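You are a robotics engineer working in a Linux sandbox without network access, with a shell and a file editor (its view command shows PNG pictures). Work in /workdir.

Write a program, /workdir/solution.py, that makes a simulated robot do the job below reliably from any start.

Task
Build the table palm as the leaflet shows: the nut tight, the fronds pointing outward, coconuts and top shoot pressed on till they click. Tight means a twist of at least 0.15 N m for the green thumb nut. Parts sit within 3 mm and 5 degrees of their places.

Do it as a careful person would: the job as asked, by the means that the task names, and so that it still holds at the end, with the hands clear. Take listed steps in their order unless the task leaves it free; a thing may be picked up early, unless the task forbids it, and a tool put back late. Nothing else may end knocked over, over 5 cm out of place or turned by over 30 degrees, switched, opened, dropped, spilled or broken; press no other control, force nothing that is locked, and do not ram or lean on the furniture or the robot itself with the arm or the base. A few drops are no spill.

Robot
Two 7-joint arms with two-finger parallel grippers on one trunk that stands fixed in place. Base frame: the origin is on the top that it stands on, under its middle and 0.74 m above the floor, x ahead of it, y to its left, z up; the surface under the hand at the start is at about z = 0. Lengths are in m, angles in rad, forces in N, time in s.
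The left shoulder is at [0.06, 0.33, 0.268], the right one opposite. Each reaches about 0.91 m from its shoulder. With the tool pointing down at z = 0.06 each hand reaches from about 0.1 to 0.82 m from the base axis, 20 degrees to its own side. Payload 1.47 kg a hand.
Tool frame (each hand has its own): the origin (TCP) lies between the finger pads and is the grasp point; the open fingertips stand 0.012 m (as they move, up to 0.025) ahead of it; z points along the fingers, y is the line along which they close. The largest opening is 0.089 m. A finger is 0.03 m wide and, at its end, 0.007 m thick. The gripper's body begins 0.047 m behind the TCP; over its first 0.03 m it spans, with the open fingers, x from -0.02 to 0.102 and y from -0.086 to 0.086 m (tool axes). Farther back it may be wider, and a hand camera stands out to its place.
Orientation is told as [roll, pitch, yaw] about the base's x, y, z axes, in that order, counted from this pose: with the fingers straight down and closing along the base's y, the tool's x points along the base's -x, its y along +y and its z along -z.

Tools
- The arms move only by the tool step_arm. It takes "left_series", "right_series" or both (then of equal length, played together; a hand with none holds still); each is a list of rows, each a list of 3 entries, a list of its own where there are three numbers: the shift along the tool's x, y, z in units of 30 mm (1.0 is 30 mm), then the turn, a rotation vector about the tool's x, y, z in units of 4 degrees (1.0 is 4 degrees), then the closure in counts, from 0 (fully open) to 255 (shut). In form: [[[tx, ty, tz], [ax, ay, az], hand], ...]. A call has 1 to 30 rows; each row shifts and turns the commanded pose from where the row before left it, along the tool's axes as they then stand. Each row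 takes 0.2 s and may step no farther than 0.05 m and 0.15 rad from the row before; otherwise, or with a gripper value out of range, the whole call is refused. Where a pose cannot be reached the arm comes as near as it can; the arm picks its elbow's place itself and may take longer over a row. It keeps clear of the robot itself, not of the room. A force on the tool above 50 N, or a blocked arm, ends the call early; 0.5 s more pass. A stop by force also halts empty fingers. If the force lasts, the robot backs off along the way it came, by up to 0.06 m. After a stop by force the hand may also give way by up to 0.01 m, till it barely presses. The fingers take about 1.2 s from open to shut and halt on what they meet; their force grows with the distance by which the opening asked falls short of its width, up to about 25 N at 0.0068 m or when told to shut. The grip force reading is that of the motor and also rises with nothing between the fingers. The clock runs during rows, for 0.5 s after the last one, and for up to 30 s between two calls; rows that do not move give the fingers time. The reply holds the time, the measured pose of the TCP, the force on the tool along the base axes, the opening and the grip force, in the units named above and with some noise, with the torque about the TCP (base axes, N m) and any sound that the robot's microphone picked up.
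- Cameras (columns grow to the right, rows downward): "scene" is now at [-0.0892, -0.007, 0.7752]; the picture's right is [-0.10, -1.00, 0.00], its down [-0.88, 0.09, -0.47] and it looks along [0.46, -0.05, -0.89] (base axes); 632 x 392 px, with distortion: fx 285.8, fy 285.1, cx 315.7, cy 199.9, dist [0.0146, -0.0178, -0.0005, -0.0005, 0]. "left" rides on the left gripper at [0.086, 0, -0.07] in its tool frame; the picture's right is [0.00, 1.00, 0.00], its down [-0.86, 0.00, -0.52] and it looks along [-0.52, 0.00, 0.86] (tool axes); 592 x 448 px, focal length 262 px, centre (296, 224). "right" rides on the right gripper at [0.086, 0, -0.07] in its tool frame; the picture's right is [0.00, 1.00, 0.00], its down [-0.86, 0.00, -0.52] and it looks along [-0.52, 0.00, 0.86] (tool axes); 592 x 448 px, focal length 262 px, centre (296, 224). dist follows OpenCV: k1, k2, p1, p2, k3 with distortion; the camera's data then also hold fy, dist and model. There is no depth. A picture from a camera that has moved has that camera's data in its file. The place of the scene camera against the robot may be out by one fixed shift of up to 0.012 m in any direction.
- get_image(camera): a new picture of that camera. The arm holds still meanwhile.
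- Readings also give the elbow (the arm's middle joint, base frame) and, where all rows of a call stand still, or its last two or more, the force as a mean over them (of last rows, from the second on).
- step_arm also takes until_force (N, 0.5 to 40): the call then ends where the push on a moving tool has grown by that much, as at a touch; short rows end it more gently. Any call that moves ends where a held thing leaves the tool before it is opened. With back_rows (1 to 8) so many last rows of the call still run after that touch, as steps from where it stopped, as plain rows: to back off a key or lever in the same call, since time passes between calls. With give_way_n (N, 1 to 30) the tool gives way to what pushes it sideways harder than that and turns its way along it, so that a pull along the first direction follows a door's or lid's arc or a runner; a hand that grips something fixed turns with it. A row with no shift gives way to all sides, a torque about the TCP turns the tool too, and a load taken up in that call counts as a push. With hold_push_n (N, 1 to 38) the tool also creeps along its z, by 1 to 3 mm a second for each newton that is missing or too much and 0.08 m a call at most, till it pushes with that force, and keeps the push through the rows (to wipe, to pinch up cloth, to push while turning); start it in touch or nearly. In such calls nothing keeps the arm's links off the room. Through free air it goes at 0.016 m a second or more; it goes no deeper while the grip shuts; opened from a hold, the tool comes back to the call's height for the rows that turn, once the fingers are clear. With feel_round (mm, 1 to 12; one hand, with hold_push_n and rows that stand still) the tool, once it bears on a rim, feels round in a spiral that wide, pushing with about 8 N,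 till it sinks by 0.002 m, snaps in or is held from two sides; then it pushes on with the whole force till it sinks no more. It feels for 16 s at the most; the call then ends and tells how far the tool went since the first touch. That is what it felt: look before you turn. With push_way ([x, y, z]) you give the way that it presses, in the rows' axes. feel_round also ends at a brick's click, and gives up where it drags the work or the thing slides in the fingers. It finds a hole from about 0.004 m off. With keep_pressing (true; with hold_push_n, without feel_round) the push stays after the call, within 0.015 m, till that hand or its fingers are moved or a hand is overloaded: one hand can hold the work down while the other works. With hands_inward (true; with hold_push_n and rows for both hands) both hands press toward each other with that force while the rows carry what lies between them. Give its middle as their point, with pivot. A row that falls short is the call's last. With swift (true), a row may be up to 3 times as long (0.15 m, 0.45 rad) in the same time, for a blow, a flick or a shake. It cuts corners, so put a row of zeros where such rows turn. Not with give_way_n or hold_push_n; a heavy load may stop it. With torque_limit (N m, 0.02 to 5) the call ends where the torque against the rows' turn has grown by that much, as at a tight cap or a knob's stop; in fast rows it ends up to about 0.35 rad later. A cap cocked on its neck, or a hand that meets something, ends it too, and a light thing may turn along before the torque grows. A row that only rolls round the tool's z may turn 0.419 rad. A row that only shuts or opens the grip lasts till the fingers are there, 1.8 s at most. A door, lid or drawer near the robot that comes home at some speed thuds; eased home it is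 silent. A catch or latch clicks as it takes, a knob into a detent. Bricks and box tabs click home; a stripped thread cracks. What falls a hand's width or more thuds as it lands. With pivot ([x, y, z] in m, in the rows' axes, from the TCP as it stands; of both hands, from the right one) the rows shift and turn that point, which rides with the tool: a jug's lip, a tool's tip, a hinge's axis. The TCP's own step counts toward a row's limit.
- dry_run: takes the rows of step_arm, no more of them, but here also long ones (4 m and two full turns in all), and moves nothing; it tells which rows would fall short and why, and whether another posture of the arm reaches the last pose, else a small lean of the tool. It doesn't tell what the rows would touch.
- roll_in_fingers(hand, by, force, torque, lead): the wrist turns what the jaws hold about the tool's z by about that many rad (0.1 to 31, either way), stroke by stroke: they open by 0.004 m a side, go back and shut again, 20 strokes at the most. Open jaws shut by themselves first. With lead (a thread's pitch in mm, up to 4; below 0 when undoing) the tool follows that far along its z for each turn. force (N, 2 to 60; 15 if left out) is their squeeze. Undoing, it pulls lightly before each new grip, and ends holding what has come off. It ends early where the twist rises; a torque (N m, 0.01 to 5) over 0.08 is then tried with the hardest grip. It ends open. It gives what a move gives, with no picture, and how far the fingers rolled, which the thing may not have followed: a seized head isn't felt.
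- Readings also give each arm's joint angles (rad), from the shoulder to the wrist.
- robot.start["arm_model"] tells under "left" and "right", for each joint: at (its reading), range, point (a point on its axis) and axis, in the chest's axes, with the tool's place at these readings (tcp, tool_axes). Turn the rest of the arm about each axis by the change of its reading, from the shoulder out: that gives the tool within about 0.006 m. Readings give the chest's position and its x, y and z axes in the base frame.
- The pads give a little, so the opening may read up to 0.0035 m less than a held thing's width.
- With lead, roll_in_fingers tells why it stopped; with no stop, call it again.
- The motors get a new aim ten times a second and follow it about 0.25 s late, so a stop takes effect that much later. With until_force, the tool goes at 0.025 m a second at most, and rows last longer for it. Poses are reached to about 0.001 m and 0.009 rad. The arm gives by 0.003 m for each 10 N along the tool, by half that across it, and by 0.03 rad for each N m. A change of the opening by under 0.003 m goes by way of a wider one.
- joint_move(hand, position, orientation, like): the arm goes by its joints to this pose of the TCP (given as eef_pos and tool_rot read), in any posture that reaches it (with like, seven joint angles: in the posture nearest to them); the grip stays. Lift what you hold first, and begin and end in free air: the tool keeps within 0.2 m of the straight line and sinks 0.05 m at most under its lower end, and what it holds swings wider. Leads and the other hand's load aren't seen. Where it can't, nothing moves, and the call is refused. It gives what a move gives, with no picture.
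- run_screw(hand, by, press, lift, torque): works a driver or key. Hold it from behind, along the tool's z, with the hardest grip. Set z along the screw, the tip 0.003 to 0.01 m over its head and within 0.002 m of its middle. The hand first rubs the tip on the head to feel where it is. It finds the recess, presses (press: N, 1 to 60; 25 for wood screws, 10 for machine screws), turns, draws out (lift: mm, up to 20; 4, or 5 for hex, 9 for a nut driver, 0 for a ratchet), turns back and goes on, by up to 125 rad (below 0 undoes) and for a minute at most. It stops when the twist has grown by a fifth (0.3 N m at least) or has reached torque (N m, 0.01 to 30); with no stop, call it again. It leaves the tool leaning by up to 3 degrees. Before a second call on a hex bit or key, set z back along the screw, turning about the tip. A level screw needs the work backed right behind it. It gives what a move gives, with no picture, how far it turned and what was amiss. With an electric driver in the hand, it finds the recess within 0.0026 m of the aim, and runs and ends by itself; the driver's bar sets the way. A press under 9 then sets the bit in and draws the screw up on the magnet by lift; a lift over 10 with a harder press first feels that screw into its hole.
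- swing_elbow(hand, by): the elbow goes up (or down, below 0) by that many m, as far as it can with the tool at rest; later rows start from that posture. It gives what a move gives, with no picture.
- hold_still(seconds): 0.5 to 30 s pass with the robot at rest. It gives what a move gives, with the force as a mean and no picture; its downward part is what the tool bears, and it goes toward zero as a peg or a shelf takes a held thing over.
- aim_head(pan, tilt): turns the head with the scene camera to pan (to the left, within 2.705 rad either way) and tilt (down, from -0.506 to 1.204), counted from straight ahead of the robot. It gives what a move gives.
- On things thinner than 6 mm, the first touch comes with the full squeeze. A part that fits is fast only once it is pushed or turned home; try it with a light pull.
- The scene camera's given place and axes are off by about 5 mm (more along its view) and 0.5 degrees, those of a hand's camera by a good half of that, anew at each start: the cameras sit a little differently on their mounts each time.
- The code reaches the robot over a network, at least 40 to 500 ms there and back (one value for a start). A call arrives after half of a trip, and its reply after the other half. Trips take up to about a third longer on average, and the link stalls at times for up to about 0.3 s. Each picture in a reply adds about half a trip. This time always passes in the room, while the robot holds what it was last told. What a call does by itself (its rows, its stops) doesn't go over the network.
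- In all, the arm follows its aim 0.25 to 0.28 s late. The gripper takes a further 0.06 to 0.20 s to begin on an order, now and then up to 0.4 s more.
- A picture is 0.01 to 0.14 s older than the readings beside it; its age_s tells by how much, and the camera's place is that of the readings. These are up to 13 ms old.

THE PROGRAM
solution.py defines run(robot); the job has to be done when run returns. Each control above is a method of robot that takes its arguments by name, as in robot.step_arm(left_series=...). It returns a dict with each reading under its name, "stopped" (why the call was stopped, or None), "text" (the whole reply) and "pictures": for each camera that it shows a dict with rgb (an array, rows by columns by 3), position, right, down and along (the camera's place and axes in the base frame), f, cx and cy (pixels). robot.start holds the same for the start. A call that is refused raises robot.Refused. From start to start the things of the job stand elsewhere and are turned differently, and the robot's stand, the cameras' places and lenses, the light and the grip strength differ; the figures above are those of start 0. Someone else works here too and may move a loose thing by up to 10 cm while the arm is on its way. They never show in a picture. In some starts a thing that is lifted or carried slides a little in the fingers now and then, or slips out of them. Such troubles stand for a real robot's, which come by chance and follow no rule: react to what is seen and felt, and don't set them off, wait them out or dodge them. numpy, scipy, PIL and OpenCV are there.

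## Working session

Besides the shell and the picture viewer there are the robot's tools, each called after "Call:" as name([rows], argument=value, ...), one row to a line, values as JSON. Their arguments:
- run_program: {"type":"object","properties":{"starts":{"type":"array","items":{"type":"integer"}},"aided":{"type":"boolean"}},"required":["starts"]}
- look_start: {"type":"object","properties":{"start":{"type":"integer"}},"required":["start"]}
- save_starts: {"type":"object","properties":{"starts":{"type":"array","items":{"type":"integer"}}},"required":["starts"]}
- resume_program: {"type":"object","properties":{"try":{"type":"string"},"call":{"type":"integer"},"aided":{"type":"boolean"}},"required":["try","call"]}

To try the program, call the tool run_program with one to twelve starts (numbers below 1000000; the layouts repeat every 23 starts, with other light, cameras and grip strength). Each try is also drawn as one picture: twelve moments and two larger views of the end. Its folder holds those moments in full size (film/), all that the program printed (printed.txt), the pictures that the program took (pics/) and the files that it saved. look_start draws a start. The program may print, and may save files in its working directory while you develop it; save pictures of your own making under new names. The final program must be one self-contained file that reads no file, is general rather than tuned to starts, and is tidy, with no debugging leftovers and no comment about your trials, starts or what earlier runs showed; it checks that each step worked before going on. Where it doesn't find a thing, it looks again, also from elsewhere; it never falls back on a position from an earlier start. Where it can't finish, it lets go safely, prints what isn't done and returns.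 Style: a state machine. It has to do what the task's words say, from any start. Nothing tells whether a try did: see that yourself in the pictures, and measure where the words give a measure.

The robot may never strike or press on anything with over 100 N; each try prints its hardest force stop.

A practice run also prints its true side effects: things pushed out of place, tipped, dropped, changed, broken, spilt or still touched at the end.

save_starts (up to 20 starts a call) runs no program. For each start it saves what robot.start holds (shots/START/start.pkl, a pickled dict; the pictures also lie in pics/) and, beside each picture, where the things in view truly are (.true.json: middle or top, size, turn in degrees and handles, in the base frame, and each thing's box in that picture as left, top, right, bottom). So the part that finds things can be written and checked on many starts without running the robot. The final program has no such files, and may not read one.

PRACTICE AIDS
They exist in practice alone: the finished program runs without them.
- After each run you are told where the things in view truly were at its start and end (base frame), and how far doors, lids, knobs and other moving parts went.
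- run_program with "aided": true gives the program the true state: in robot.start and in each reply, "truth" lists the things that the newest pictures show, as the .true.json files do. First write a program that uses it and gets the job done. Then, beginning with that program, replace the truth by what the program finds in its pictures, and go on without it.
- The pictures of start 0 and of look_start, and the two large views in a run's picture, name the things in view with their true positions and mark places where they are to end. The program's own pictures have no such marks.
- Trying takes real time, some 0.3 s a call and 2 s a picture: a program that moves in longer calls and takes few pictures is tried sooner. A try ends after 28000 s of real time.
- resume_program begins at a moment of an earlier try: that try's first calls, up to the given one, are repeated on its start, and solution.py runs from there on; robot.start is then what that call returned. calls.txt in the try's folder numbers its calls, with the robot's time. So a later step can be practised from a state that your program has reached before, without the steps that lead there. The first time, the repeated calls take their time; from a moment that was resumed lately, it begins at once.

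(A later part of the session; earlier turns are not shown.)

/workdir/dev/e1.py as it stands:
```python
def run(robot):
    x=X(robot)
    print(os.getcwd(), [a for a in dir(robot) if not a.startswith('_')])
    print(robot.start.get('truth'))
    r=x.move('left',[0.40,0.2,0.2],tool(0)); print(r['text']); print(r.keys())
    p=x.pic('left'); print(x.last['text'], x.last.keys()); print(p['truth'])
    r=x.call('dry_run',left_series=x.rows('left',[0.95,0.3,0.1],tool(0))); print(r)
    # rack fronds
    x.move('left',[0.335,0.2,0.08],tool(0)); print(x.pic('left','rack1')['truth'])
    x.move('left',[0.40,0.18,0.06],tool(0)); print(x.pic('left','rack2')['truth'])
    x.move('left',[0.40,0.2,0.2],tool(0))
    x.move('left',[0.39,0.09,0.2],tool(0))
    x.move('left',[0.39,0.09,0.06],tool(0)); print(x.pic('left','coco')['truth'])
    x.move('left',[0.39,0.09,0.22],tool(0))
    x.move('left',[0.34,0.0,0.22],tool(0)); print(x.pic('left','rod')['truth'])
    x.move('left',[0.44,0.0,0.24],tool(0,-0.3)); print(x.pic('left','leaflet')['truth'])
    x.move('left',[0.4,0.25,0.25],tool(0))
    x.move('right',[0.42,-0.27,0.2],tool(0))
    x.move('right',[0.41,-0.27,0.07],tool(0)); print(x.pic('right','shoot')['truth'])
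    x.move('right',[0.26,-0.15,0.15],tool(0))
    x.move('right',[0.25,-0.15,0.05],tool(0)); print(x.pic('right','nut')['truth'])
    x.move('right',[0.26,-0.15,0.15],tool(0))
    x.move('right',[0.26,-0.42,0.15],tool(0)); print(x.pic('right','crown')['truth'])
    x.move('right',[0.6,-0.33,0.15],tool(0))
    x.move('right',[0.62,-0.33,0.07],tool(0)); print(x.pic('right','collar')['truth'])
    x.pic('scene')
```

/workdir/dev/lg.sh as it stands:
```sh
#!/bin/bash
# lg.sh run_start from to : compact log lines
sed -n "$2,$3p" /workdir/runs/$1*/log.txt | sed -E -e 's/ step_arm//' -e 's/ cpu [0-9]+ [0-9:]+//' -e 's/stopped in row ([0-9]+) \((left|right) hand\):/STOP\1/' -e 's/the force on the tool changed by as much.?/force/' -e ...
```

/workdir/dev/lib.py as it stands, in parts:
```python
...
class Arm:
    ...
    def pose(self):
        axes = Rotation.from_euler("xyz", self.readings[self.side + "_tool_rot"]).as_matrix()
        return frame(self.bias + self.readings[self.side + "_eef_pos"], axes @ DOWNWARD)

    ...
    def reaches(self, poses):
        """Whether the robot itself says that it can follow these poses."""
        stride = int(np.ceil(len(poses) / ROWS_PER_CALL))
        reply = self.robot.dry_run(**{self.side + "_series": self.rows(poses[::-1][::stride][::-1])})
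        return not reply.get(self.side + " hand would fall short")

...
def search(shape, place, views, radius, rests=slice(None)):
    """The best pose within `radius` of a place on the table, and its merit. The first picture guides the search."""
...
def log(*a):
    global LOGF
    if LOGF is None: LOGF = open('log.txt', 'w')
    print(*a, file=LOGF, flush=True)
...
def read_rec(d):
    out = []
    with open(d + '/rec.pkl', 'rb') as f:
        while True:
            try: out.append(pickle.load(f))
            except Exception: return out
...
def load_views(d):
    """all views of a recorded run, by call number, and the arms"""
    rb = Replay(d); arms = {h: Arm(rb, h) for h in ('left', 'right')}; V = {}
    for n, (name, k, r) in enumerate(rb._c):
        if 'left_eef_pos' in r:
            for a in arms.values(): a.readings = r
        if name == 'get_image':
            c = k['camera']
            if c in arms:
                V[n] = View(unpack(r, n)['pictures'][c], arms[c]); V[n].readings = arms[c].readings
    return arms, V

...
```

View /workdir/v/a.png

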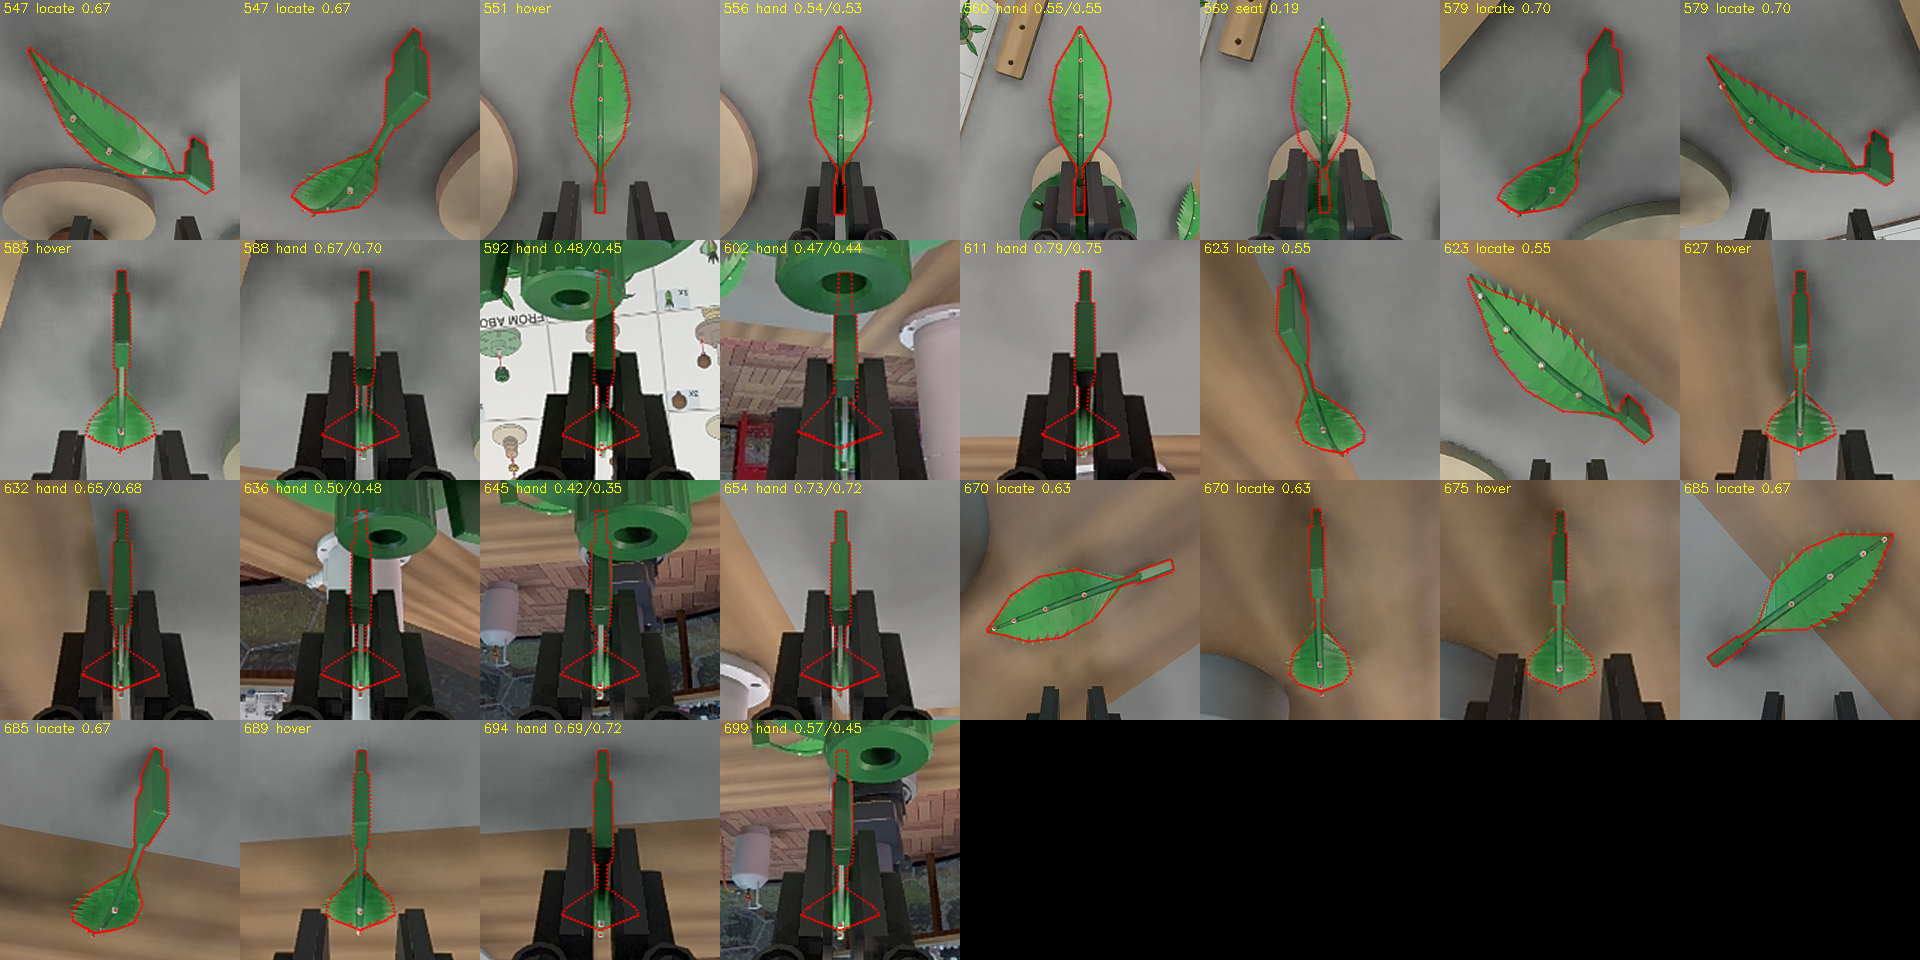

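```bash
cd /workdir/dev; cat > fr.py <<'EOF'
import sys,glob,re,numpy as np
np.set_printoptions(precision=1,suppress=True)
for d in sorted(glob.glob('/workdir/runs/%s*'%sys.argv[1])):
    L=open(d+'/log.txt').read().split('\n'); print('##',d[14:],[l for l in L if l.startswith('base')])
    pos=lambda l:np.array(eval(re.search(r'n\d+ (\[.*?\])',l).group(1)))*1000
    for i,l in enumerate(L):
        if l.startswith('step'): st=l.split(' open')[0][5:]+' '+l.split('tool')[1].split(' out')[0]
        if l.startswith('target'): tg=l
        if l.startswith('== '): s=l.split()[2]
        if 'feel_round' in l:
            print(i+1,s,re.sub(' +',' ',st),'|',re.sub(' +',' ',tg)[7:28],'| h',L[i-1].split('[')[1].split()[2],'moved',pos(l)-pos(L[i-2]),'F',re.search(r'F(\[.*?\])',l).group(1),l.split('touch:')[-1][:150])
EOF
python3 fr.py 020
```

```text
## 020_start46 ['base [ 0.3199 -0.0305] 0.4580355843769854']
300 small mount:r 0.6 a-31/6 [ 45. -31. -0.] | 0.43 [-1.5 0.1 -0. 0. | h 81.9 moved [ -0.4   2.9 -80.1] F [-0.5, 1.3, 0.4]  [-0.0008, 0.0027, -0.0797]']
340 collar mount:r 0.0 a0/-7 [45. 0. 0.] | 0.54 [-2.6 -0.5 -0. 0 | h 65.7 moved [ -0.7   1.3 -66.3] F [-0.8, 1.1, 0.6]  [-0.001, 0.0009, -0.0656]']
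671 frond mount:l 1.1 a-32/10 [-76. -32. 0.] | 0.60 [-0.2 0.1 0. -0. | h 12. moved [ -0.7   1.1 -11.1] F [-0.1, 0.0, 1.6]  [-0.0007, 0.0013, -0.0109]']
857 frond mount:l 0.7 a-32/10 [-16. -32. 0.] | 0.38 [ 0.1 0.1 0. 0.  | h 13.5 moved [ -3.5   1.1 -12.3] F [0.0, 2.6, -0.1]  [-0.0024, 0.0005, -0.0112]']
973 frond mount:l 0.7 a-32/10 [ 44. -32. 0.] | 0.18 [ 0.1 -0.2 0. 0. | h 10.5 moved [ -1.5  -2.2 -10.2] F [0.7, 0.8, 1.4]  [-0.0017, -0.0025, -0.0102]']
## 020_start50 ['base [0.488  0.2479] 0.5801868757979249']
210 medium mount:r 0.6 a-31/6 [-60. -31. -0.] | 0.48 [ 0.7 -1.6 -0. - | h 113.4 moved [  0.2  -1.7 -79.3] F [-0.9, -0.6, -0.4]  [0.0, -0.0023, -0.0796]']
429 coconut mount:l 3.0 a0/0 [46. 0. 0.] | 0.51 [ 0.6 1.1 -0. -0 | h 5.5 moved [-2.2  3.1 -6.4] F [-0.8, -0.7, 0.8]  [-0.0025, 0.0028, -0.0061]', 'heard: snap']
467 coconut mount:l 0.8 a-10/0 [-89. -10. 0.] | 0.34 [-0.3 0.3 -0. -0 | h 6.2 moved [-0.6  2.7 -7.5] F [-0.1, 0.1, 1.7]  [-0.002, 0.0032, -0.0077]', 'heard: snap']
742 frond mount:l 1.1 a-32/10 [-39. -32. -0.] | 0.48 [ 0.2 -0.8 0. -0 | h 15.7 moved [ 2.1  0.8 -8.2] F [-0.1, 0.4, 1.6]  [0.0021, 0.0011, -0.008]']
897 frond mount:l 2.8 a32/-10 [-99. 32. 0.] | 0.69 [-0.3 -1.6 0. 0. | h 17.1 moved [ 1.1 -1.2 -4.3] F [-3.8, 0.6, 7.4]  [0.0007, -0.0014, -0.0038]']
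945 frond mount:l 0.8 b0/0 [-39. 0. 0.] | 0.70 [ 0.5 -0.9 0. -0 | h 11.7 moved [ -1.7   2.2 -12.5] F [0.6, 0.5, 0.9]  [-0.0021, 0.0019, -0.0119]']
986 frond mount:r 1.5 a-32/10 [-99. -32. -0.] | 0.26 [-0.3 -0.8 -0. - | h 14.3 moved [-0.7 -4.5 -8.5] F [0.9, 1.5, 1.0]  [-0.0009, -0.0044, -0.0084]']
1083 frond mount:r 1.0 b10/0 [81. 10. 0.] | 0.65 [ 0.4 -0.4 -0. 0 | h 8.3 moved [  1.1  -5.8 -12.5] F [0.2, -0.9, 0.8]  [-0.0007, -0.0045, -0.0088]']
1168 frond mount:l 0.7 a-32/10 [-99. -32. -0.] | 0.35 [-0.2 -0.7 0. -0 | h 11.6 moved [ -0.9  -3.9 -12. ] F [-0.5, -0.5, 1.2]  [-0.0009, -0.004, -0.0121]']
1249 top mount:l 0.0 a0/0 [-15. -0. -0.] | 0.31 [ 0.9 -0.4 0. 0. | h 6.7 moved [-1.  -0.5 -7.3] F [-1.1, 0.9, 1.1]  [-0.0012, -0.0003, -0.0063]', 'heard: snap']
1606 frond mount:l 0.9 b0/0 [81. -0. 0.] | 0.51 [-0.1 1.2 -0. 0. | h 11.4 moved [ -0.9  -1.5 -13.9] F [-1.0, -2.6, 0.1]  [-0.0008, -0.0012, -0.0014]', 'hardest press of base, trunk or arm so far: 40 N', 'stops so far: 1']
## 020_start60 ['base [0.3201 0.1703] 0.5323284690763679']
568 coconut mount:l 0.5 a0/0 [-0. -0. -0.] | 0.63 [ 0.6 0.7 -0. 0. | h 5.9 moved [-1.2  2.3 -7.5] F [-0.6, 0.0, 0.2]  [-0.0018, 0.0028, -0.007]', 'heard: snap']
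879 frond mount:l 0.9 a-32/10 [-10. -32. -0.] | 0.65 [ 0.2 -0.1 0. -0 | h 14.7 moved [ 1.2  0.4 -0.4] F [-2.4, 2.2, 9.1]  [0.0013, -0.0003, -0.0002]']
1109 frond mount:r 1.0 b0/0 [50. -0. 0.] | 0.49 [ 0.3 -0.5 -0. - | h 10.5 moved [ -0.1   0.3 -12.7] F [-1.1, -1.5, 0.5]  [0.0003, -0.001, -0.0129]']
## 020_start78 ['base [ 0.32   -0.0295] 0.5598846445013518']
85 large mount:r 0.3 a-37/6 [ 45. -37. 0.] | 0.53 [ 1. -0.6 -0. -0 | h 160.6 moved [ -0.6  -0.5 -79.6] F [3.2, -1.2, -0.6]   #98 184.7 step_arm {'hold_push_n': 10, 'feel_round': 4} r n3 [0.3228, -0.0262, 0.1359] F[3.2, -1.2, -0.6] M[-0.05, -0.04, 0.01] g0.0502/26  
127 large mount:r 1.0 a-35/6 [ 45. -35. -0.] | 0.61 [ 0.8 -0.5 -0. - | h 144.5 moved [ -0.5   0.2 -79.9] F [0.0, 0.1, -1.2]  [-0.0006, -0.0002, -0.0798]']
365 collar mount:r 0.0 a0/0 [45. -0. -0.] | 0.58 [ 0.4 -1. -0. 0. | h 65.5 moved [  0.5  -0.6 -64.8] F [4.6, 2.7, -0.9]  [0.0004, -0.0008, 0.0007]']
408 coconut mount:r 0.5 a0/0 [35. 0. 0.] | 0.65 [ 0.7 -0.1 -0. - | h 5.2 moved [ 1.8  0.2 -6.4] F [-0.8, 0.1, 1.2]  [0.0008, -0.0007, -0.006]', 'heard: snap']
571 nut mount:r 0.0 a0/0 [45. -0. 0.] | 0.36 [ 0.1 -1.3 -0. 0 | h 9.9 moved [ 1.1 -0.4 -3.8] F [3.9, -2.1, 6.3]  [0.0009, -0.0006, -0.0035]']
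683 frond mount:l 0.4 a32/-10 [-73. 32. 0.] | 0.70 [ 0. 0.5 0. -0.  | h 12.6 moved [  3.3 -10.5 -12.2] F [-4.3, 6.9, 9.4]  [0.0034, -0.0106, -0.0004]']
726 frond mount:r 0.6 a-32/10 [167. -32. 0.] | 0.05 [-0.3 -0.2 -0. 0 | h 11.2 moved [ 0.6 -0.9  0.1] F [2.0, 0.7, 7.7]  [0.0002, -0.0015, 0.0]']
745 frond mount:r 2.9 a-32/10 [-73. -32. 0.] | 0.04 [-0.3 -0.9 -0. 0 | h 11.7 moved [ 1.4 -1.3  0.2] F [0.4, -0.4, 8.1]  [0.0007, -0.0015, -0.0001]']
793 frond mount:r 0.6 a-32/10 [ 47. -32. -0.] | 0.05 [ 0.1 -0.1 0. 0. | h 12.1 moved [ 1.  -0.6 -0.4] F [-0.2, 0.5, 8.2]  [0.001, -0.0007, -0.0002]']
811 frond mount:r 3.0 a-32/10 [-13. -32. -0.] | 0.05 [ 0.5 -1.5 -0. - | h 11.7 moved [ 0.4  0.  -0.1] F [-0.8, 1.2, 8.2]  [0.0004, 0.0, -0.0001]']
877 frond mount:r 1.3 a-32/10 [-13. -32. -0.] | 0.06 [-0.2 -0.1 -0. 0 | h 11.3 moved [ 1.1  0.3 -0.2] F [-1.4, 1.3, 7.8]  [0.0008, 0.0002, -0.0001]']
895 frond mount:r 2.7 a-32/10 [167. -32. -0.] | 0.05 [-0. -0.5 0. -0. | h 16.7 moved [ 0.4  0.2 -0.5] F [-0.3, -2.1, 7.8]  [0.0002, 0.0002, -0.0004]']
945 frond mount:l 0.7 b0/0 [-13. 0. 0.] | 0.06 [-0.2 -0.6 0. -0 | h 12.1 moved [  5.   -1.1 -14.6] F [-0.5, 0.0, 1.0]  [0.0036, 0.0, -0.0137]']
1134 frond mount:l 0.8 a-32/10 [-73. -32. 0.] | 0.07 [-0.7 -0.8 -0. 0 | h 13. moved [ 0.4 -0.5 -0.4] F [0.9, 0.6, 5.2]  [0.0003, -0.0004, -0.0003]', 'stops so far: 1, the hardest at 50 N']
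1152 frond mount:l 2.4 a-32/10 [-13. -32. -0.] | 0.06 [-0. -0.4 0. 0.  | h 14.2 moved [ 0.7 -0.8 -0.5] F [0.5, 1.4, 7.4]  [0.0006, -0.0009, -0.0005]', 'stops so far: 1, the hardest at 50 N']
1203 frond mount:r 0.5 b0/0 [47. -0. 0.] | 0.08 [ 0.9 -0.5 -0. 0 | h 10.8 moved [  4.2   3.5 -15. ] F [0.7, -0.6, 1.0]  [0.0036, 0.0028, -0.014]', 'stops so far: 1, the hardest at 50 N']
1257 frond mount:l 0.4 b0/0 [-73. -0. -0.] | 0.09 [-0.4 -0.9 0. 0. | h 12.3 moved [ -0.8   6.  -16.2] F [0.4, -1.0, 1.0]  [-0.0015, 0.0056, -0.0157]', 'stops so far: 1, the hardest at 50 N']
```

```bash
cd /workdir/dev; python3 sm.py 020 'ring|collar|coconut|crown|nut|shoot' | grep "!!\|FR\|##\|<\|shoot\|top\|SLIP" | cut -c1-330; ./lg.sh 020_start60 150 162 260;  ./lg.sh 020_start60 296 301 260;  ./lg.sh 020_start78 1074 1077 300
```

```text
## 020_start46
L275 c235 sma | take:r 1.2 a-31/6 g32.8 h.09/.09(-0 0 -0°) | mount:r 0.6 a-31/6 h.88/.74(0.6 3.1 0.2°) s81.9 FR s-0. V0.51[-1.5 -0.2 -0.9 0. 0.1 -0.8]
L315 c263 col | take:r 0.3 a0/-7 g21.2 h.40/.43(0.5 0.6 -0.6°) | mount:r 0.0 a0/-7 h.76/.75(-0 0.2 0.5°) s65.7 FR s-0.4 V0.73[-0.1 0.4 -1.2 0.4 0.1 5. ]
L476 c394 cro | take:l 1.3 a22/-9 !!'no way there')
L988 c811 top | take:l 0.0 a0/0 g18.5 h.51/.53(-1 1.4 2.3°) | mount:l 0.0 a0/0 h.49/.52(-0.2 -0.5 1.4°) ♪snap s0.3 V0.51[0. -0.8 0.6 -1.1 -0.6 -1. ] <inspect> V0.58[-1.1 -0.8 -2.6 -0.9 -3.9 0.5] V0.61[1.1 -1.5 -2.9 3.9 0.8 0.4] V0.47[-0.8 0.6 -2.6 -4. -0.6 0.5] V0.54[0. -1.9 -2.7 4. -2.3 0.2] V0.36[1.5 -0.3 -2.5 1.3 2.5 0.4] V0.
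## 020_start50
L185 c166 med | take:r 1.6 a-31/6 g40.5 h.60/.60(0.7 1.9 -0.3°) | mount:r 0.6 a-31/6 h1.02/.96(0 1.5 -0.2°) s113.4 FR s7.1 s0.2 V0.67[0.2 -0.4 -0.5 -0.1 -0. -1.9]
L392 c316 coc | take:l 0.5 a0/0 g19.9 h.33/.31(-0.6 -0 0.2°) | mount:l 1.4 a0/0 h.58/.58(-0 -0.1 -1.4°) !!'the part did not go in') | mount:l 3.0 a0/0 h.41/.41(-0 -0.4 -1.2°) s5.5 FR ♪snap V0.20[0.1 0. 0.2 -0.1 -0.1 0.2]
L442 c349 coc | take:l 1.4 a-10/0 g20.1 h.40/.39(-0.4 -0.7 -0.6°) | mount:l 0.8 a-10/0 h.19/.17(-0.1 0.1 0.5°) s6.2 FR ♪snap V0.32[-1.1 0. -0.1 0.1 0.1 1.1]
L1224 c1072 top | take:l 0.0 a0/0 g18.4 h.49/.48(-0.8 1.4 4.3°) | mount:l 0.0 a0/0 h.42/.43(-0.2 1 2.8°) s6.7 FR ♪snap V0.38[0.9 -0.3 0.9 -0.2 -1.6 -1.4] <inspect> V0.53[-0.8 -1.7 -4.6 3.4 -1.5 0. ] V0.58[-0.6 -1. -3. 3.2 -1.6 -0.2] V0.34[1.1 -0.4 -3.2 0. 2.3 -1. ] V0.36[0.5 -0.8 -4.3 2.5 1.7 0.2] V0.41[0.8 -1.3 -2.9 1.6 1.1 -0.
## 020_start60
L142 c139 med | take:r 1.6 a-35/6 g41.0 h.61/.50(0.7 2.1 -0.1°) | mount:r 0.9 a-35/6 SLIP !!'stopped on the way') <seek>
L220 c202 med | take:l 1.3 a-31/6 <seek>
L283 c256 sma | take:l 1.3 a-31/6 g32.8 h.69/.62(-0.1 3 -0.6°) | mount:l 0.8 a-31/6 SLIP !!'stopped on the way') <seek>
L428 c373 col | take:r 0.0 a0/0 g21.1 h.78/.62(0.7 1.4 1°) SLIP !!'the part did not come up' <seek>
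L543 c468 coc | take:l 0.5 a0/0 g20.0 h.55/.54(0 -1.6 -0.8°) | mount:l 0.5 a0/0 h.46/.44(-0 -0.1 -0.5°) s5.9 FR ♪snap V0.45[-0. 0.1 1.1 0.1 0.2 -0.3]
L622 c537 cro | take:l 0.2 a0/0 !!'no way there')
L633 c573 cro | take:l 2.1 a0/-4 !!'no way there')
L645 c624 cro | take:l 3.7 a0/4 !!'no way there')
L659 c637 cro | take:r 4.9 a-34/9 !!'no way there')
L673 c654 cro | take:l 6.3 a0/-9 !!'no way there')
L684 c690 cro | take:l 7.9 a0/9 !!'no way there')
## 020_start78
L60 c81 lar | take:r 1.4 a-37/6 g50.2 h.46/.44(0.7 1.4 0.3°) | mount:r 0.3 a-37/6 h.77/.77(0.1 0.8 -0.2°) s160.6 FR s5.9 s-0.3 V0.72[-0.3 -0.6 -1. 0.1 -0.2 0.9]
L102 c110 lar | take:r 1.5 a-35/6 g48.0 h.67/.80(0.4 2 -2°) | mount:r 1.0 a-35/6 h1.01/.60(0.6 1.1 1.6°) s144.5 FR s6.3 s-0.5 V0.52[0.9 -0.6 -0.7 0. -0.2 0.3]
L188 c172 med | take:l 1.3 a-31/6 !!'no way there')
L286 c246 sma | take:l 1.3 a-31/6 !!'no way there')
L340 c287 col | take:r 0.0 a0/0 g21.5 h.73/.73(0.2 1.2 0.3°) | mount:r 0.0 a0/0 h.71/.70(0 0.1 0.1°) s65.5 FR s0.1 V0.68[0. -1.5 -1.6 0.3 0.3 4.8]
L383 c323 coc | take:r 0.5 a0/0 g19.6 h.52/.55(0.2 -0.9 -0.5°) | mount:r 0.5 a0/0 h.30/.30(-0 0.3 0.9°) s5.2 FR ♪snap V0.24[0.1 0.8 -1.1 -0. 0.1 -0.1]
L546 c449 nut | take:r 0.0 a0/0 g24.7 h.48/.51(0.3 1.5 -2.9°) | mount:r 0.0 a0/0 h.67/.68(0.1 -0.1 -0.8°) s9.9 FR V0.31[-0.5 -0.6 -1. 0. -1. -0.1] V0.68[0.5 -0.6 -1.4 -0.2 0. 2.9]
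 #146 262.9 r n1 [0.2181 0.2994 0.0299] F[0.2 0.2 0.1] M[0.0 0.02 -0.01] g0.0410/21 
 #147 263.9 r n1 [0.218 0.2994 0.0299] F[-0.2 0.1 -0.2] M[0.04 0.01 0.02] g0.0410/21 
gap 41.0 of 42.2 [-0.1 0.3 -0.5 -0.8 0.4 5.3]
in hand 0.61/0.50/0.00 [ 0.7 -0. 2.1 0.3 -0.1 0.1]
 #149 266.0 r n5 [0.2185 0.2998 0.0705] F[0.9 -0.6 -0.8] M[0.01 0.0 0.04] g0.0415/14 
== proceed medium ring call 149
step mount:r 0.9 a-35/6 open 56 at [320. 170. 56.] tool [120. -35. 0.] out None
== bring medium ring call 149
 #152 273.2 r n30 [0.2419 0.0514 0.189] F[1.1 -0.4 0.2] M[-0.01 0.04 -0.01] g0.0000/18 STOP30 the held thing left the tool; the comm 
!! TROUBLE Setback('stopped on the way')
== recover medium ring call 152
 #153 274.3 r n2 [0.2416 0.0515 0.189] F[0.2 0.4 -0.9] M[-0.02 0.0 -0.01] g0.0000/18 
 #154 276.0 r n1 [0.2416 0.0515 0.189] F[-0.3 0.6 0.3] M[0.0 0.02 0.01] g0.0491/0 
== proceed small ring call 266
step mount:l 0.8 a-31/6 open 49 at [320. 170. 88.] tool [-30. -31. 0.] out None
== bring small ring call 266
 #268 446.6 l n13 [0.3268 0.0914 0.1593] F[2.0 -1.0 4.3] M[-0.02 -0.03 0.01] g0.0004/18 STOP7 the held thing left the tool; the comman 
!! TROUBLE Setback('stopped on the way')
== recover small ring call 268
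step mount:l 1.3 b0/0 open 23 at [350. -37. 152.] tool [-13. -0. 0.] out None
== bring frond call 880
 #882 1706.3 l n20 [0.348 -0.0366 0.2208] F[-1.8 0.5 2.1] M[0.01 0.09 -0.04] g0.0084/28 STOP20 the force on the tool passed its limit ['stops so far: 1 the hardest at 50 N']
!! TROUBLE Setback('stopped on the way')
```

```bash
cd /workdir/dev; cat > dr.py <<'EOF'
from lib import *
import glob,collections
for d in sorted(glob.glob('/workdir/runs/%s*'%sys.argv[1])):
    print('##',d[14:]); C=read_rec(d); last=None; nd=0; prev=''
    for n,(name,k,r) in enumerate(C):
        if name=='dry_run':
            nd+=1; h='left' if 'left_series' in k else 'right'
            if r.get(h+' hand would fall short'):
                t=re.sub(r'\s+',' ',str(r[h+' hand would fall short']))
                key=re.sub(r'[\d.]+','',t)
                if key!=prev or n>pn+3: print(n,h[0],len(k[h+'_series']),'from',last[h+'_eef_pos'],t[:int(sys.argv[2])])
                prev=key; pn=n
        elif 'left_eef_pos' in r: last=r
    print(nd,'dry runs')
EOF
python3 dr.py 020_start46 330; python3 dr.py 020_start78 200
```

```text
## 020_start46
384 l 30 from [0.2001, -0.355, 0.0572] row 17, 18, 19, 20, 21, 23 (row 17: the arm is stretched; short by 0.003 m and 0.087 rad; another posture of the arm reaches the last pose)
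385 l 20 from [0.2001, -0.355, 0.0572] row 18, 19, 20 (row 18: the arm would meet the robot's body; short by 0.012 m and 0.017 rad; another posture of the arm reaches the last pose)
386 l 24 from [0.2001, -0.355, 0.0572] row 23, 24 (row 23: the arm would meet the robot's body; short by 0.068 m and 0.07 rad; another posture of the arm reaches the last pose)
387 l 17 from [0.2001, -0.355, 0.0572] row 9, 10, 11, 12, 13, 14 (row 9: the arm is stretched; short by 0.002 m and 0.052 rad; another posture of the arm reaches the last pose)
388 l 25 from [0.2001, -0.355, 0.0572] row 19, 20, 21, 22, 23, 24, 25 (row 19: the arm would meet the other arm; short by 0.038 m and 0.0 rad; another posture of the arm reaches the last pose)
389 l 28 from [0.2001, -0.355, 0.0572] row 23, 24, 25, 26, 27, 28 (row 23: the arm would meet the other arm; short by 0.069 m and 0.0 rad; another posture of the arm reaches the last pose)
390 l 28 from [0.2001, -0.355, 0.0572] row 15, 16, 17, 18, 19, 21 (row 15: the arm is stretched; short by 0.004 m and 0.105 rad; another posture of the arm reaches the last pose)
396 l 28 from [0.1971, -0.4037, 0.1126] row 4, 5, 6, 7, 8, 9, 10, 11, 13 (row 4: the arm is stretched; short by 0.001 m and 0.105 rad; another posture of the arm reaches the last pose)
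397 l 24 from [0.1971, -0.4037, 0.1126] row 17, 18, 19, 20, 21, 22, 23, 24 (row 17: the arm would meet the other arm; short by 0.011 m and 0.017 rad; another posture of the arm reaches the last pose)
571 r 22 from [0.4515, 0.2377, 0.0632] row 12, 14 (row 12: the arm is stretched; short by 0.004 m and 0.087 rad; another posture of the arm reaches the last pose)
601 r 23 from [0.3054, -0.3282, 0.0941] row 23 (row 23: the arm would meet the other arm; short by 0.027 m and 0.052 rad; no clear posture reaches the last pose from here; it does with the tool turned by [0.07, 0.227, -0.105] rad about the base axes)
610 r 21 from [0.1079, 0.1402, 0.0971] row 7, 8, 9, 10, 11, 12, 13, 14, 15, 16, 17, 18, 19, 20, 21 (row 7: the arm would meet the other arm; short by 0.002 m and 0.105 rad; no clear posture reaches the last pose from here; it does with the tool turned by [-0.017, -0.244, 0.105] rad about the base axes)
614 r 13 from [0.1081, 0.1415, 0.0971] row 13 (row 13: the arm would meet the robot's body; short by 0.001 m and 0.122 rad; no clear posture reaches the last pose from here; it does with the tool turned by [0.157, 0.175, -0.105] rad about the base axes)
615 r 21 from [0.1081, 0.1415, 0.0971] row 21 (row 21: the arm would meet the other arm; short by 0.008 m and 0.087 rad; no clear posture reaches the last pose from here; it does with the tool turned by [0.157, 0.175, -0.105] rad about the base axes)
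616 r 16 from [0.1081, 0.1415, 0.0971] row 13, 14, 15, 16 (row 13: the arm would meet the robot's body; short by 0.001 m and 0.14 rad; no clear posture reaches the last pose from here; it does with the tool turned by [0.07, 0.227, -0.105] rad about the base axes)
617 r 24 from [0.1081, 0.1415, 0.0971] row 23, 24 (row 23: the arm would meet the other arm; short by 0.006 m and 0.07 rad; no clear posture reaches the last pose from here; it does with the tool turned by [0.07, 0.227, -0.105] rad about the base axes)
622 r 16 from [0.0989, 0.1, 0.0892] row 4, 5, 6, 7, 8, 9, 10, 11, 12, 13, 14, 15, 16 (row 4: the arm would meet the robot's body; short by 0.004 m and 0.087 rad; no clear posture reaches the last pose from here; it does with the tool turned by [0.227, -0.052, -0.105] rad about the base axes)
623 r 18 from [0.0989, 0.1, 0.0892] row 16, 17 (row 16: the arm would meet the robot's body; short by 0.015 m and 0.122 rad; no clear posture reaches the last pose from here; it does with the tool turned by [0.227, -0.052, -0.105] rad about the base axes)
743 r 17 from [0.2871, 0.0546, 0.2442] row 1, 2, 3, 4, 5, 6, 7, 8, 9, 10, 11, 12, 13, 14, 15, 16, 17 (row 1: joint 1 at its end (1 is at the shoulder); short by 0.01 m and 0.122 rad; another posture of the arm reaches the last pose)
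744 r 23 from [0.2871, 0.0546, 0.2442] row 19, 20, 21, 22, 23 (row 19: joint 1 at its end (1 is at the shoulder); short by 0.01 m and 0.087 rad; another posture of the arm reaches the last pose)
745 r 15 from [0.2871, 0.0546, 0.2442] row 2 (row 2: joint 1 at its end (1 is at the shoulder); short by 0.016 m and 0.087 rad; another posture of the arm reaches the last pose)
747 r 20 from [0.2871, 0.0546, 0.2442] row 1, 2, 3, 4, 5, 6, 7, 8, 9, 10, 11, 12, 13, 14, 15, 16, 17, 18, 19, 20 (row 1: joint 1 at its end (1 is at the shoulder); short by 0.008 m and 0.122 rad; another posture of the arm reaches the last pose)
748 r 26 from [0.2871, 0.0546, 0.2442] row 22, 23, 24, 25, 26 (row 22: joint 1 at its end (1 is at the shoulder); short by 0.008 m and 0.07 rad; another posture of the arm reaches the last pose)
753 r 19 from [0.1085, 0.1409, 0.0966] row 2, 3, 4, 5, 6, 7, 8, 9, 10, 11, 12, 13, 14, 15, 16, 17, 18, 19 (row 2: joint 1 at its end (1 is at the shoulder); short by 0.001 m and 0.087 rad; another posture of the arm reaches the last pose)
754 r 20 from [0.1085, 0.1409, 0.0966] row 5 (row 5: joint 1 at its end (1 is at the shoulder); short by 0.017 m and 0.209 rad; another posture of the arm reaches the last pose)
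758 r 13 from [0.1086, 0.1407, 0.0988] row 4, 5, 6, 7, 8, 9, 10, 11, 12, 13 (row 4: joint 1 at its end (1 is at the shoulder); short by 0.002 m and 0.07 rad; another posture of the arm reaches the last pose)
151 dry runs
## 020_start78
169 l 19 from [0.0894, -0.1074, 0.0591] row 5, 6, 7, 8, 9, 10, 11, 12, 13, 14, 15, 16, 17, 18 (row 5: the arm would meet the other arm; short by 0.003 m and 0.105 rad; another posture of the arm reaches the last pose)
174 l 12 from [0.0685, -0.1602, 0.0709] row 8, 9, 10, 11, 12 (row 8: the arm would meet the other arm; short by 0.001 m and 0.07 rad; no clear posture reaches the last pose from here; it does with the tool turned by [-0.14, 0.175, 0.14] rad
237 l 21 from [0.1945, 0.7042, 0.3968] row 21 (row 21: the arm would meet the other arm; short by 0.014 m and 0.035 rad; no clear posture reaches the last pose from here; it does with the tool turned by [-0.227, 0.105, 0.087] rad about the
248 l 19 from [0.155, -0.2022, 0.0688] row 18, 19 (row 18: the arm would meet the other arm; short by 0.001 m and 0.105 rad; no clear posture reaches the last pose from here; it does with the tool turned by [-0.192, 0.14, 0.087] rad about 
249 l 27 from [0.155, -0.2022, 0.0688] row 25, 26, 27 (row 25: the arm would meet the other arm; short by 0.02 m and 0.087 rad; no clear posture reaches the last pose from here; it does with the tool turned by [-0.192, 0.14, 0.087] rad abo
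250 l 18 from [0.155, -0.2022, 0.0688] row 17, 18 (row 17: the arm would meet the other arm; short by 0.027 m and 0.052 rad; no clear posture reaches the last pose from here; it does with the tool turned by [-0.192, 0.14, 0.087] rad about 
403 l 19 from [0.2458, -0.3233, 0.076] row 5, 6, 8 (row 5: the arm is stretched; short by 0.004 m and 0.052 rad; another posture of the arm reaches the last pose)
409 l 19 from [0.253, -0.3701, 0.0859] row 6, 7, 8, 9, 10, 12 (row 6: the arm is stretched; short by 0.001 m and 0.105 rad; another posture of the arm reaches the last pose)
664 r 13 from [0.1435, 0.0163, 0.0653] row 13 (row 13: the arm would meet the other arm; short by 0.027 m and 0.0 rad; no clear posture reaches the last pose from here; it does with the tool turned by [0.07, 0.244, -0.07] rad about the bas
666 r 16 from [0.1435, 0.0163, 0.0653] row 15, 16 (row 15: the arm would meet the other arm; short by 0.004 m and 0.052 rad; no clear posture reaches the last pose from here; it does with the tool turned by [-0.017, 0.244, -0.105] rad abou
672 r 4 from [0.1006, 0.0671, 0.1194] row 4 (row 4: the arm would meet the other arm; short by 0.024 m and 0.017 rad; no clear posture reaches the last pose from here; it does with the tool turned by [0.07, 0.227, -0.087] rad about the ba
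681 r 26 from [0.4692, 0.2412, 0.0669] row 12, 13, 14, 15, 16, 18 (row 12: the arm is stretched; short by 0.003 m and 0.087 rad; another posture of the arm reaches the last pose)
730 l 21 from [0.1945, -0.1823, 0.0906] row 14, 15, 16, 17, 18, 19, 20, 21 (row 14: the arm would meet the other arm; short by 0.001 m and 0.122 rad; no clear posture reaches the last pose from here; it does with the tool turned by [-0.227,
731 l 21 from [0.1945, -0.1823, 0.0906] row 21 (row 21: the arm would meet the other arm; short by 0.024 m and 0.087 rad; no clear posture reaches the last pose from here; it does with the tool turned by [-0.227, -0.052, -0.105] rad about t
801 l 19 from [0.4296, -0.1426, 0.0933] row 12, 13, 14, 15, 16, 17 (row 12: the arm is stretched; short by 0.003 m and 0.175 rad; another posture of the arm reaches the last pose)
812 l 20 from [0.488, -0.1253, 0.0761] row 4, 5, 6, 7, 8, 9, 10, 11, 12, 13, 14, 15, 16, 17, 18, 19, 20 (row 4: the arm is stretched; short by 0.005 m and 0.122 rad; another posture of the arm reaches the last pose)
866 l 21 from [0.1965, -0.1861, 0.0993] row 1, 2, 3, 4, 5, 6, 7, 8, 9, 10, 11, 12, 13, 14, 15 (row 1: the arm would meet the other arm; short by 0.001 m and 0.122 rad; another posture of the arm reaches the last pose)
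871 l 12 from [0.2107, -0.1858, 0.0994] row 5, 6, 7, 8, 9, 10, 11 (row 5: the arm would meet the other arm; short by 0.003 m and 0.105 rad; another posture of the arm reaches the last pose)
180 dry runs
```

```bash
cd /workdir/dev && wc -l *.py mk.sh && cat mk.sh && cat m_job.py
```

```text
    57 base.py
    47 cv0.py
    59 dbg.py
    14 dr.py
    26 e1.py
    10 e10.py
    37 e2.py
    33 e3.py
    25 e4.py
    38 e5.py
    16 e6.py
    13 e7.py
    17 e8.py
    17 e9.py
     8 ecommon.py
     6 ed.py
    58 edge0.py
    31 exp.py
    11 fr.py
  2460 lib.py
     8 mont.py
   132 rec.py
     5 show.py
    26 sm.py
    66 t1.py
    13 t10.py
    26 t11.py
    10 t12.py
     9 t13.py
    19 t14.py
     9 t15.py
    25 t16.py
     9 t17.py
    18 t18.py
    24 t19.py
     8 t2.py
     9 t20.py
    12 t21.py
    20 t22.py
    20 t23.py
     8 t24.py
     8 t25.py
    26 t26.py
    15 t27.py
     6 t28.py
    17 t29.py
    14 t3.py
    17 t30.py
    21 t31.py
    16 t32.py
    18 t33.py
    15 t34.py
    14 t35.py
    40 t4.py
     6 t5.py
    20 t6.py
    30 t7.py
    18 t8.py
    25 t9.py
     6 mk.sh
  3791 total
#!/bin/bash
# mk.sh: lib.py only; mk.sh dev [extra.py]: solution.py with the development aids; mk.sh final: the clean solution.py
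cd /workdir/dev
cat src/*.py rec.py > lib.py
if [ "$1" = dev ]; then cat lib.py ${@:2} > ../solution.py; python3 -m py_compile ../solution.py; fi
if [ "$1" = final ]; then cat src/*.py | grep -v '#D$' > ../solution.py; python3 -m py_compile ../solution.py; ficat: m_job.py: No such file or directory
```

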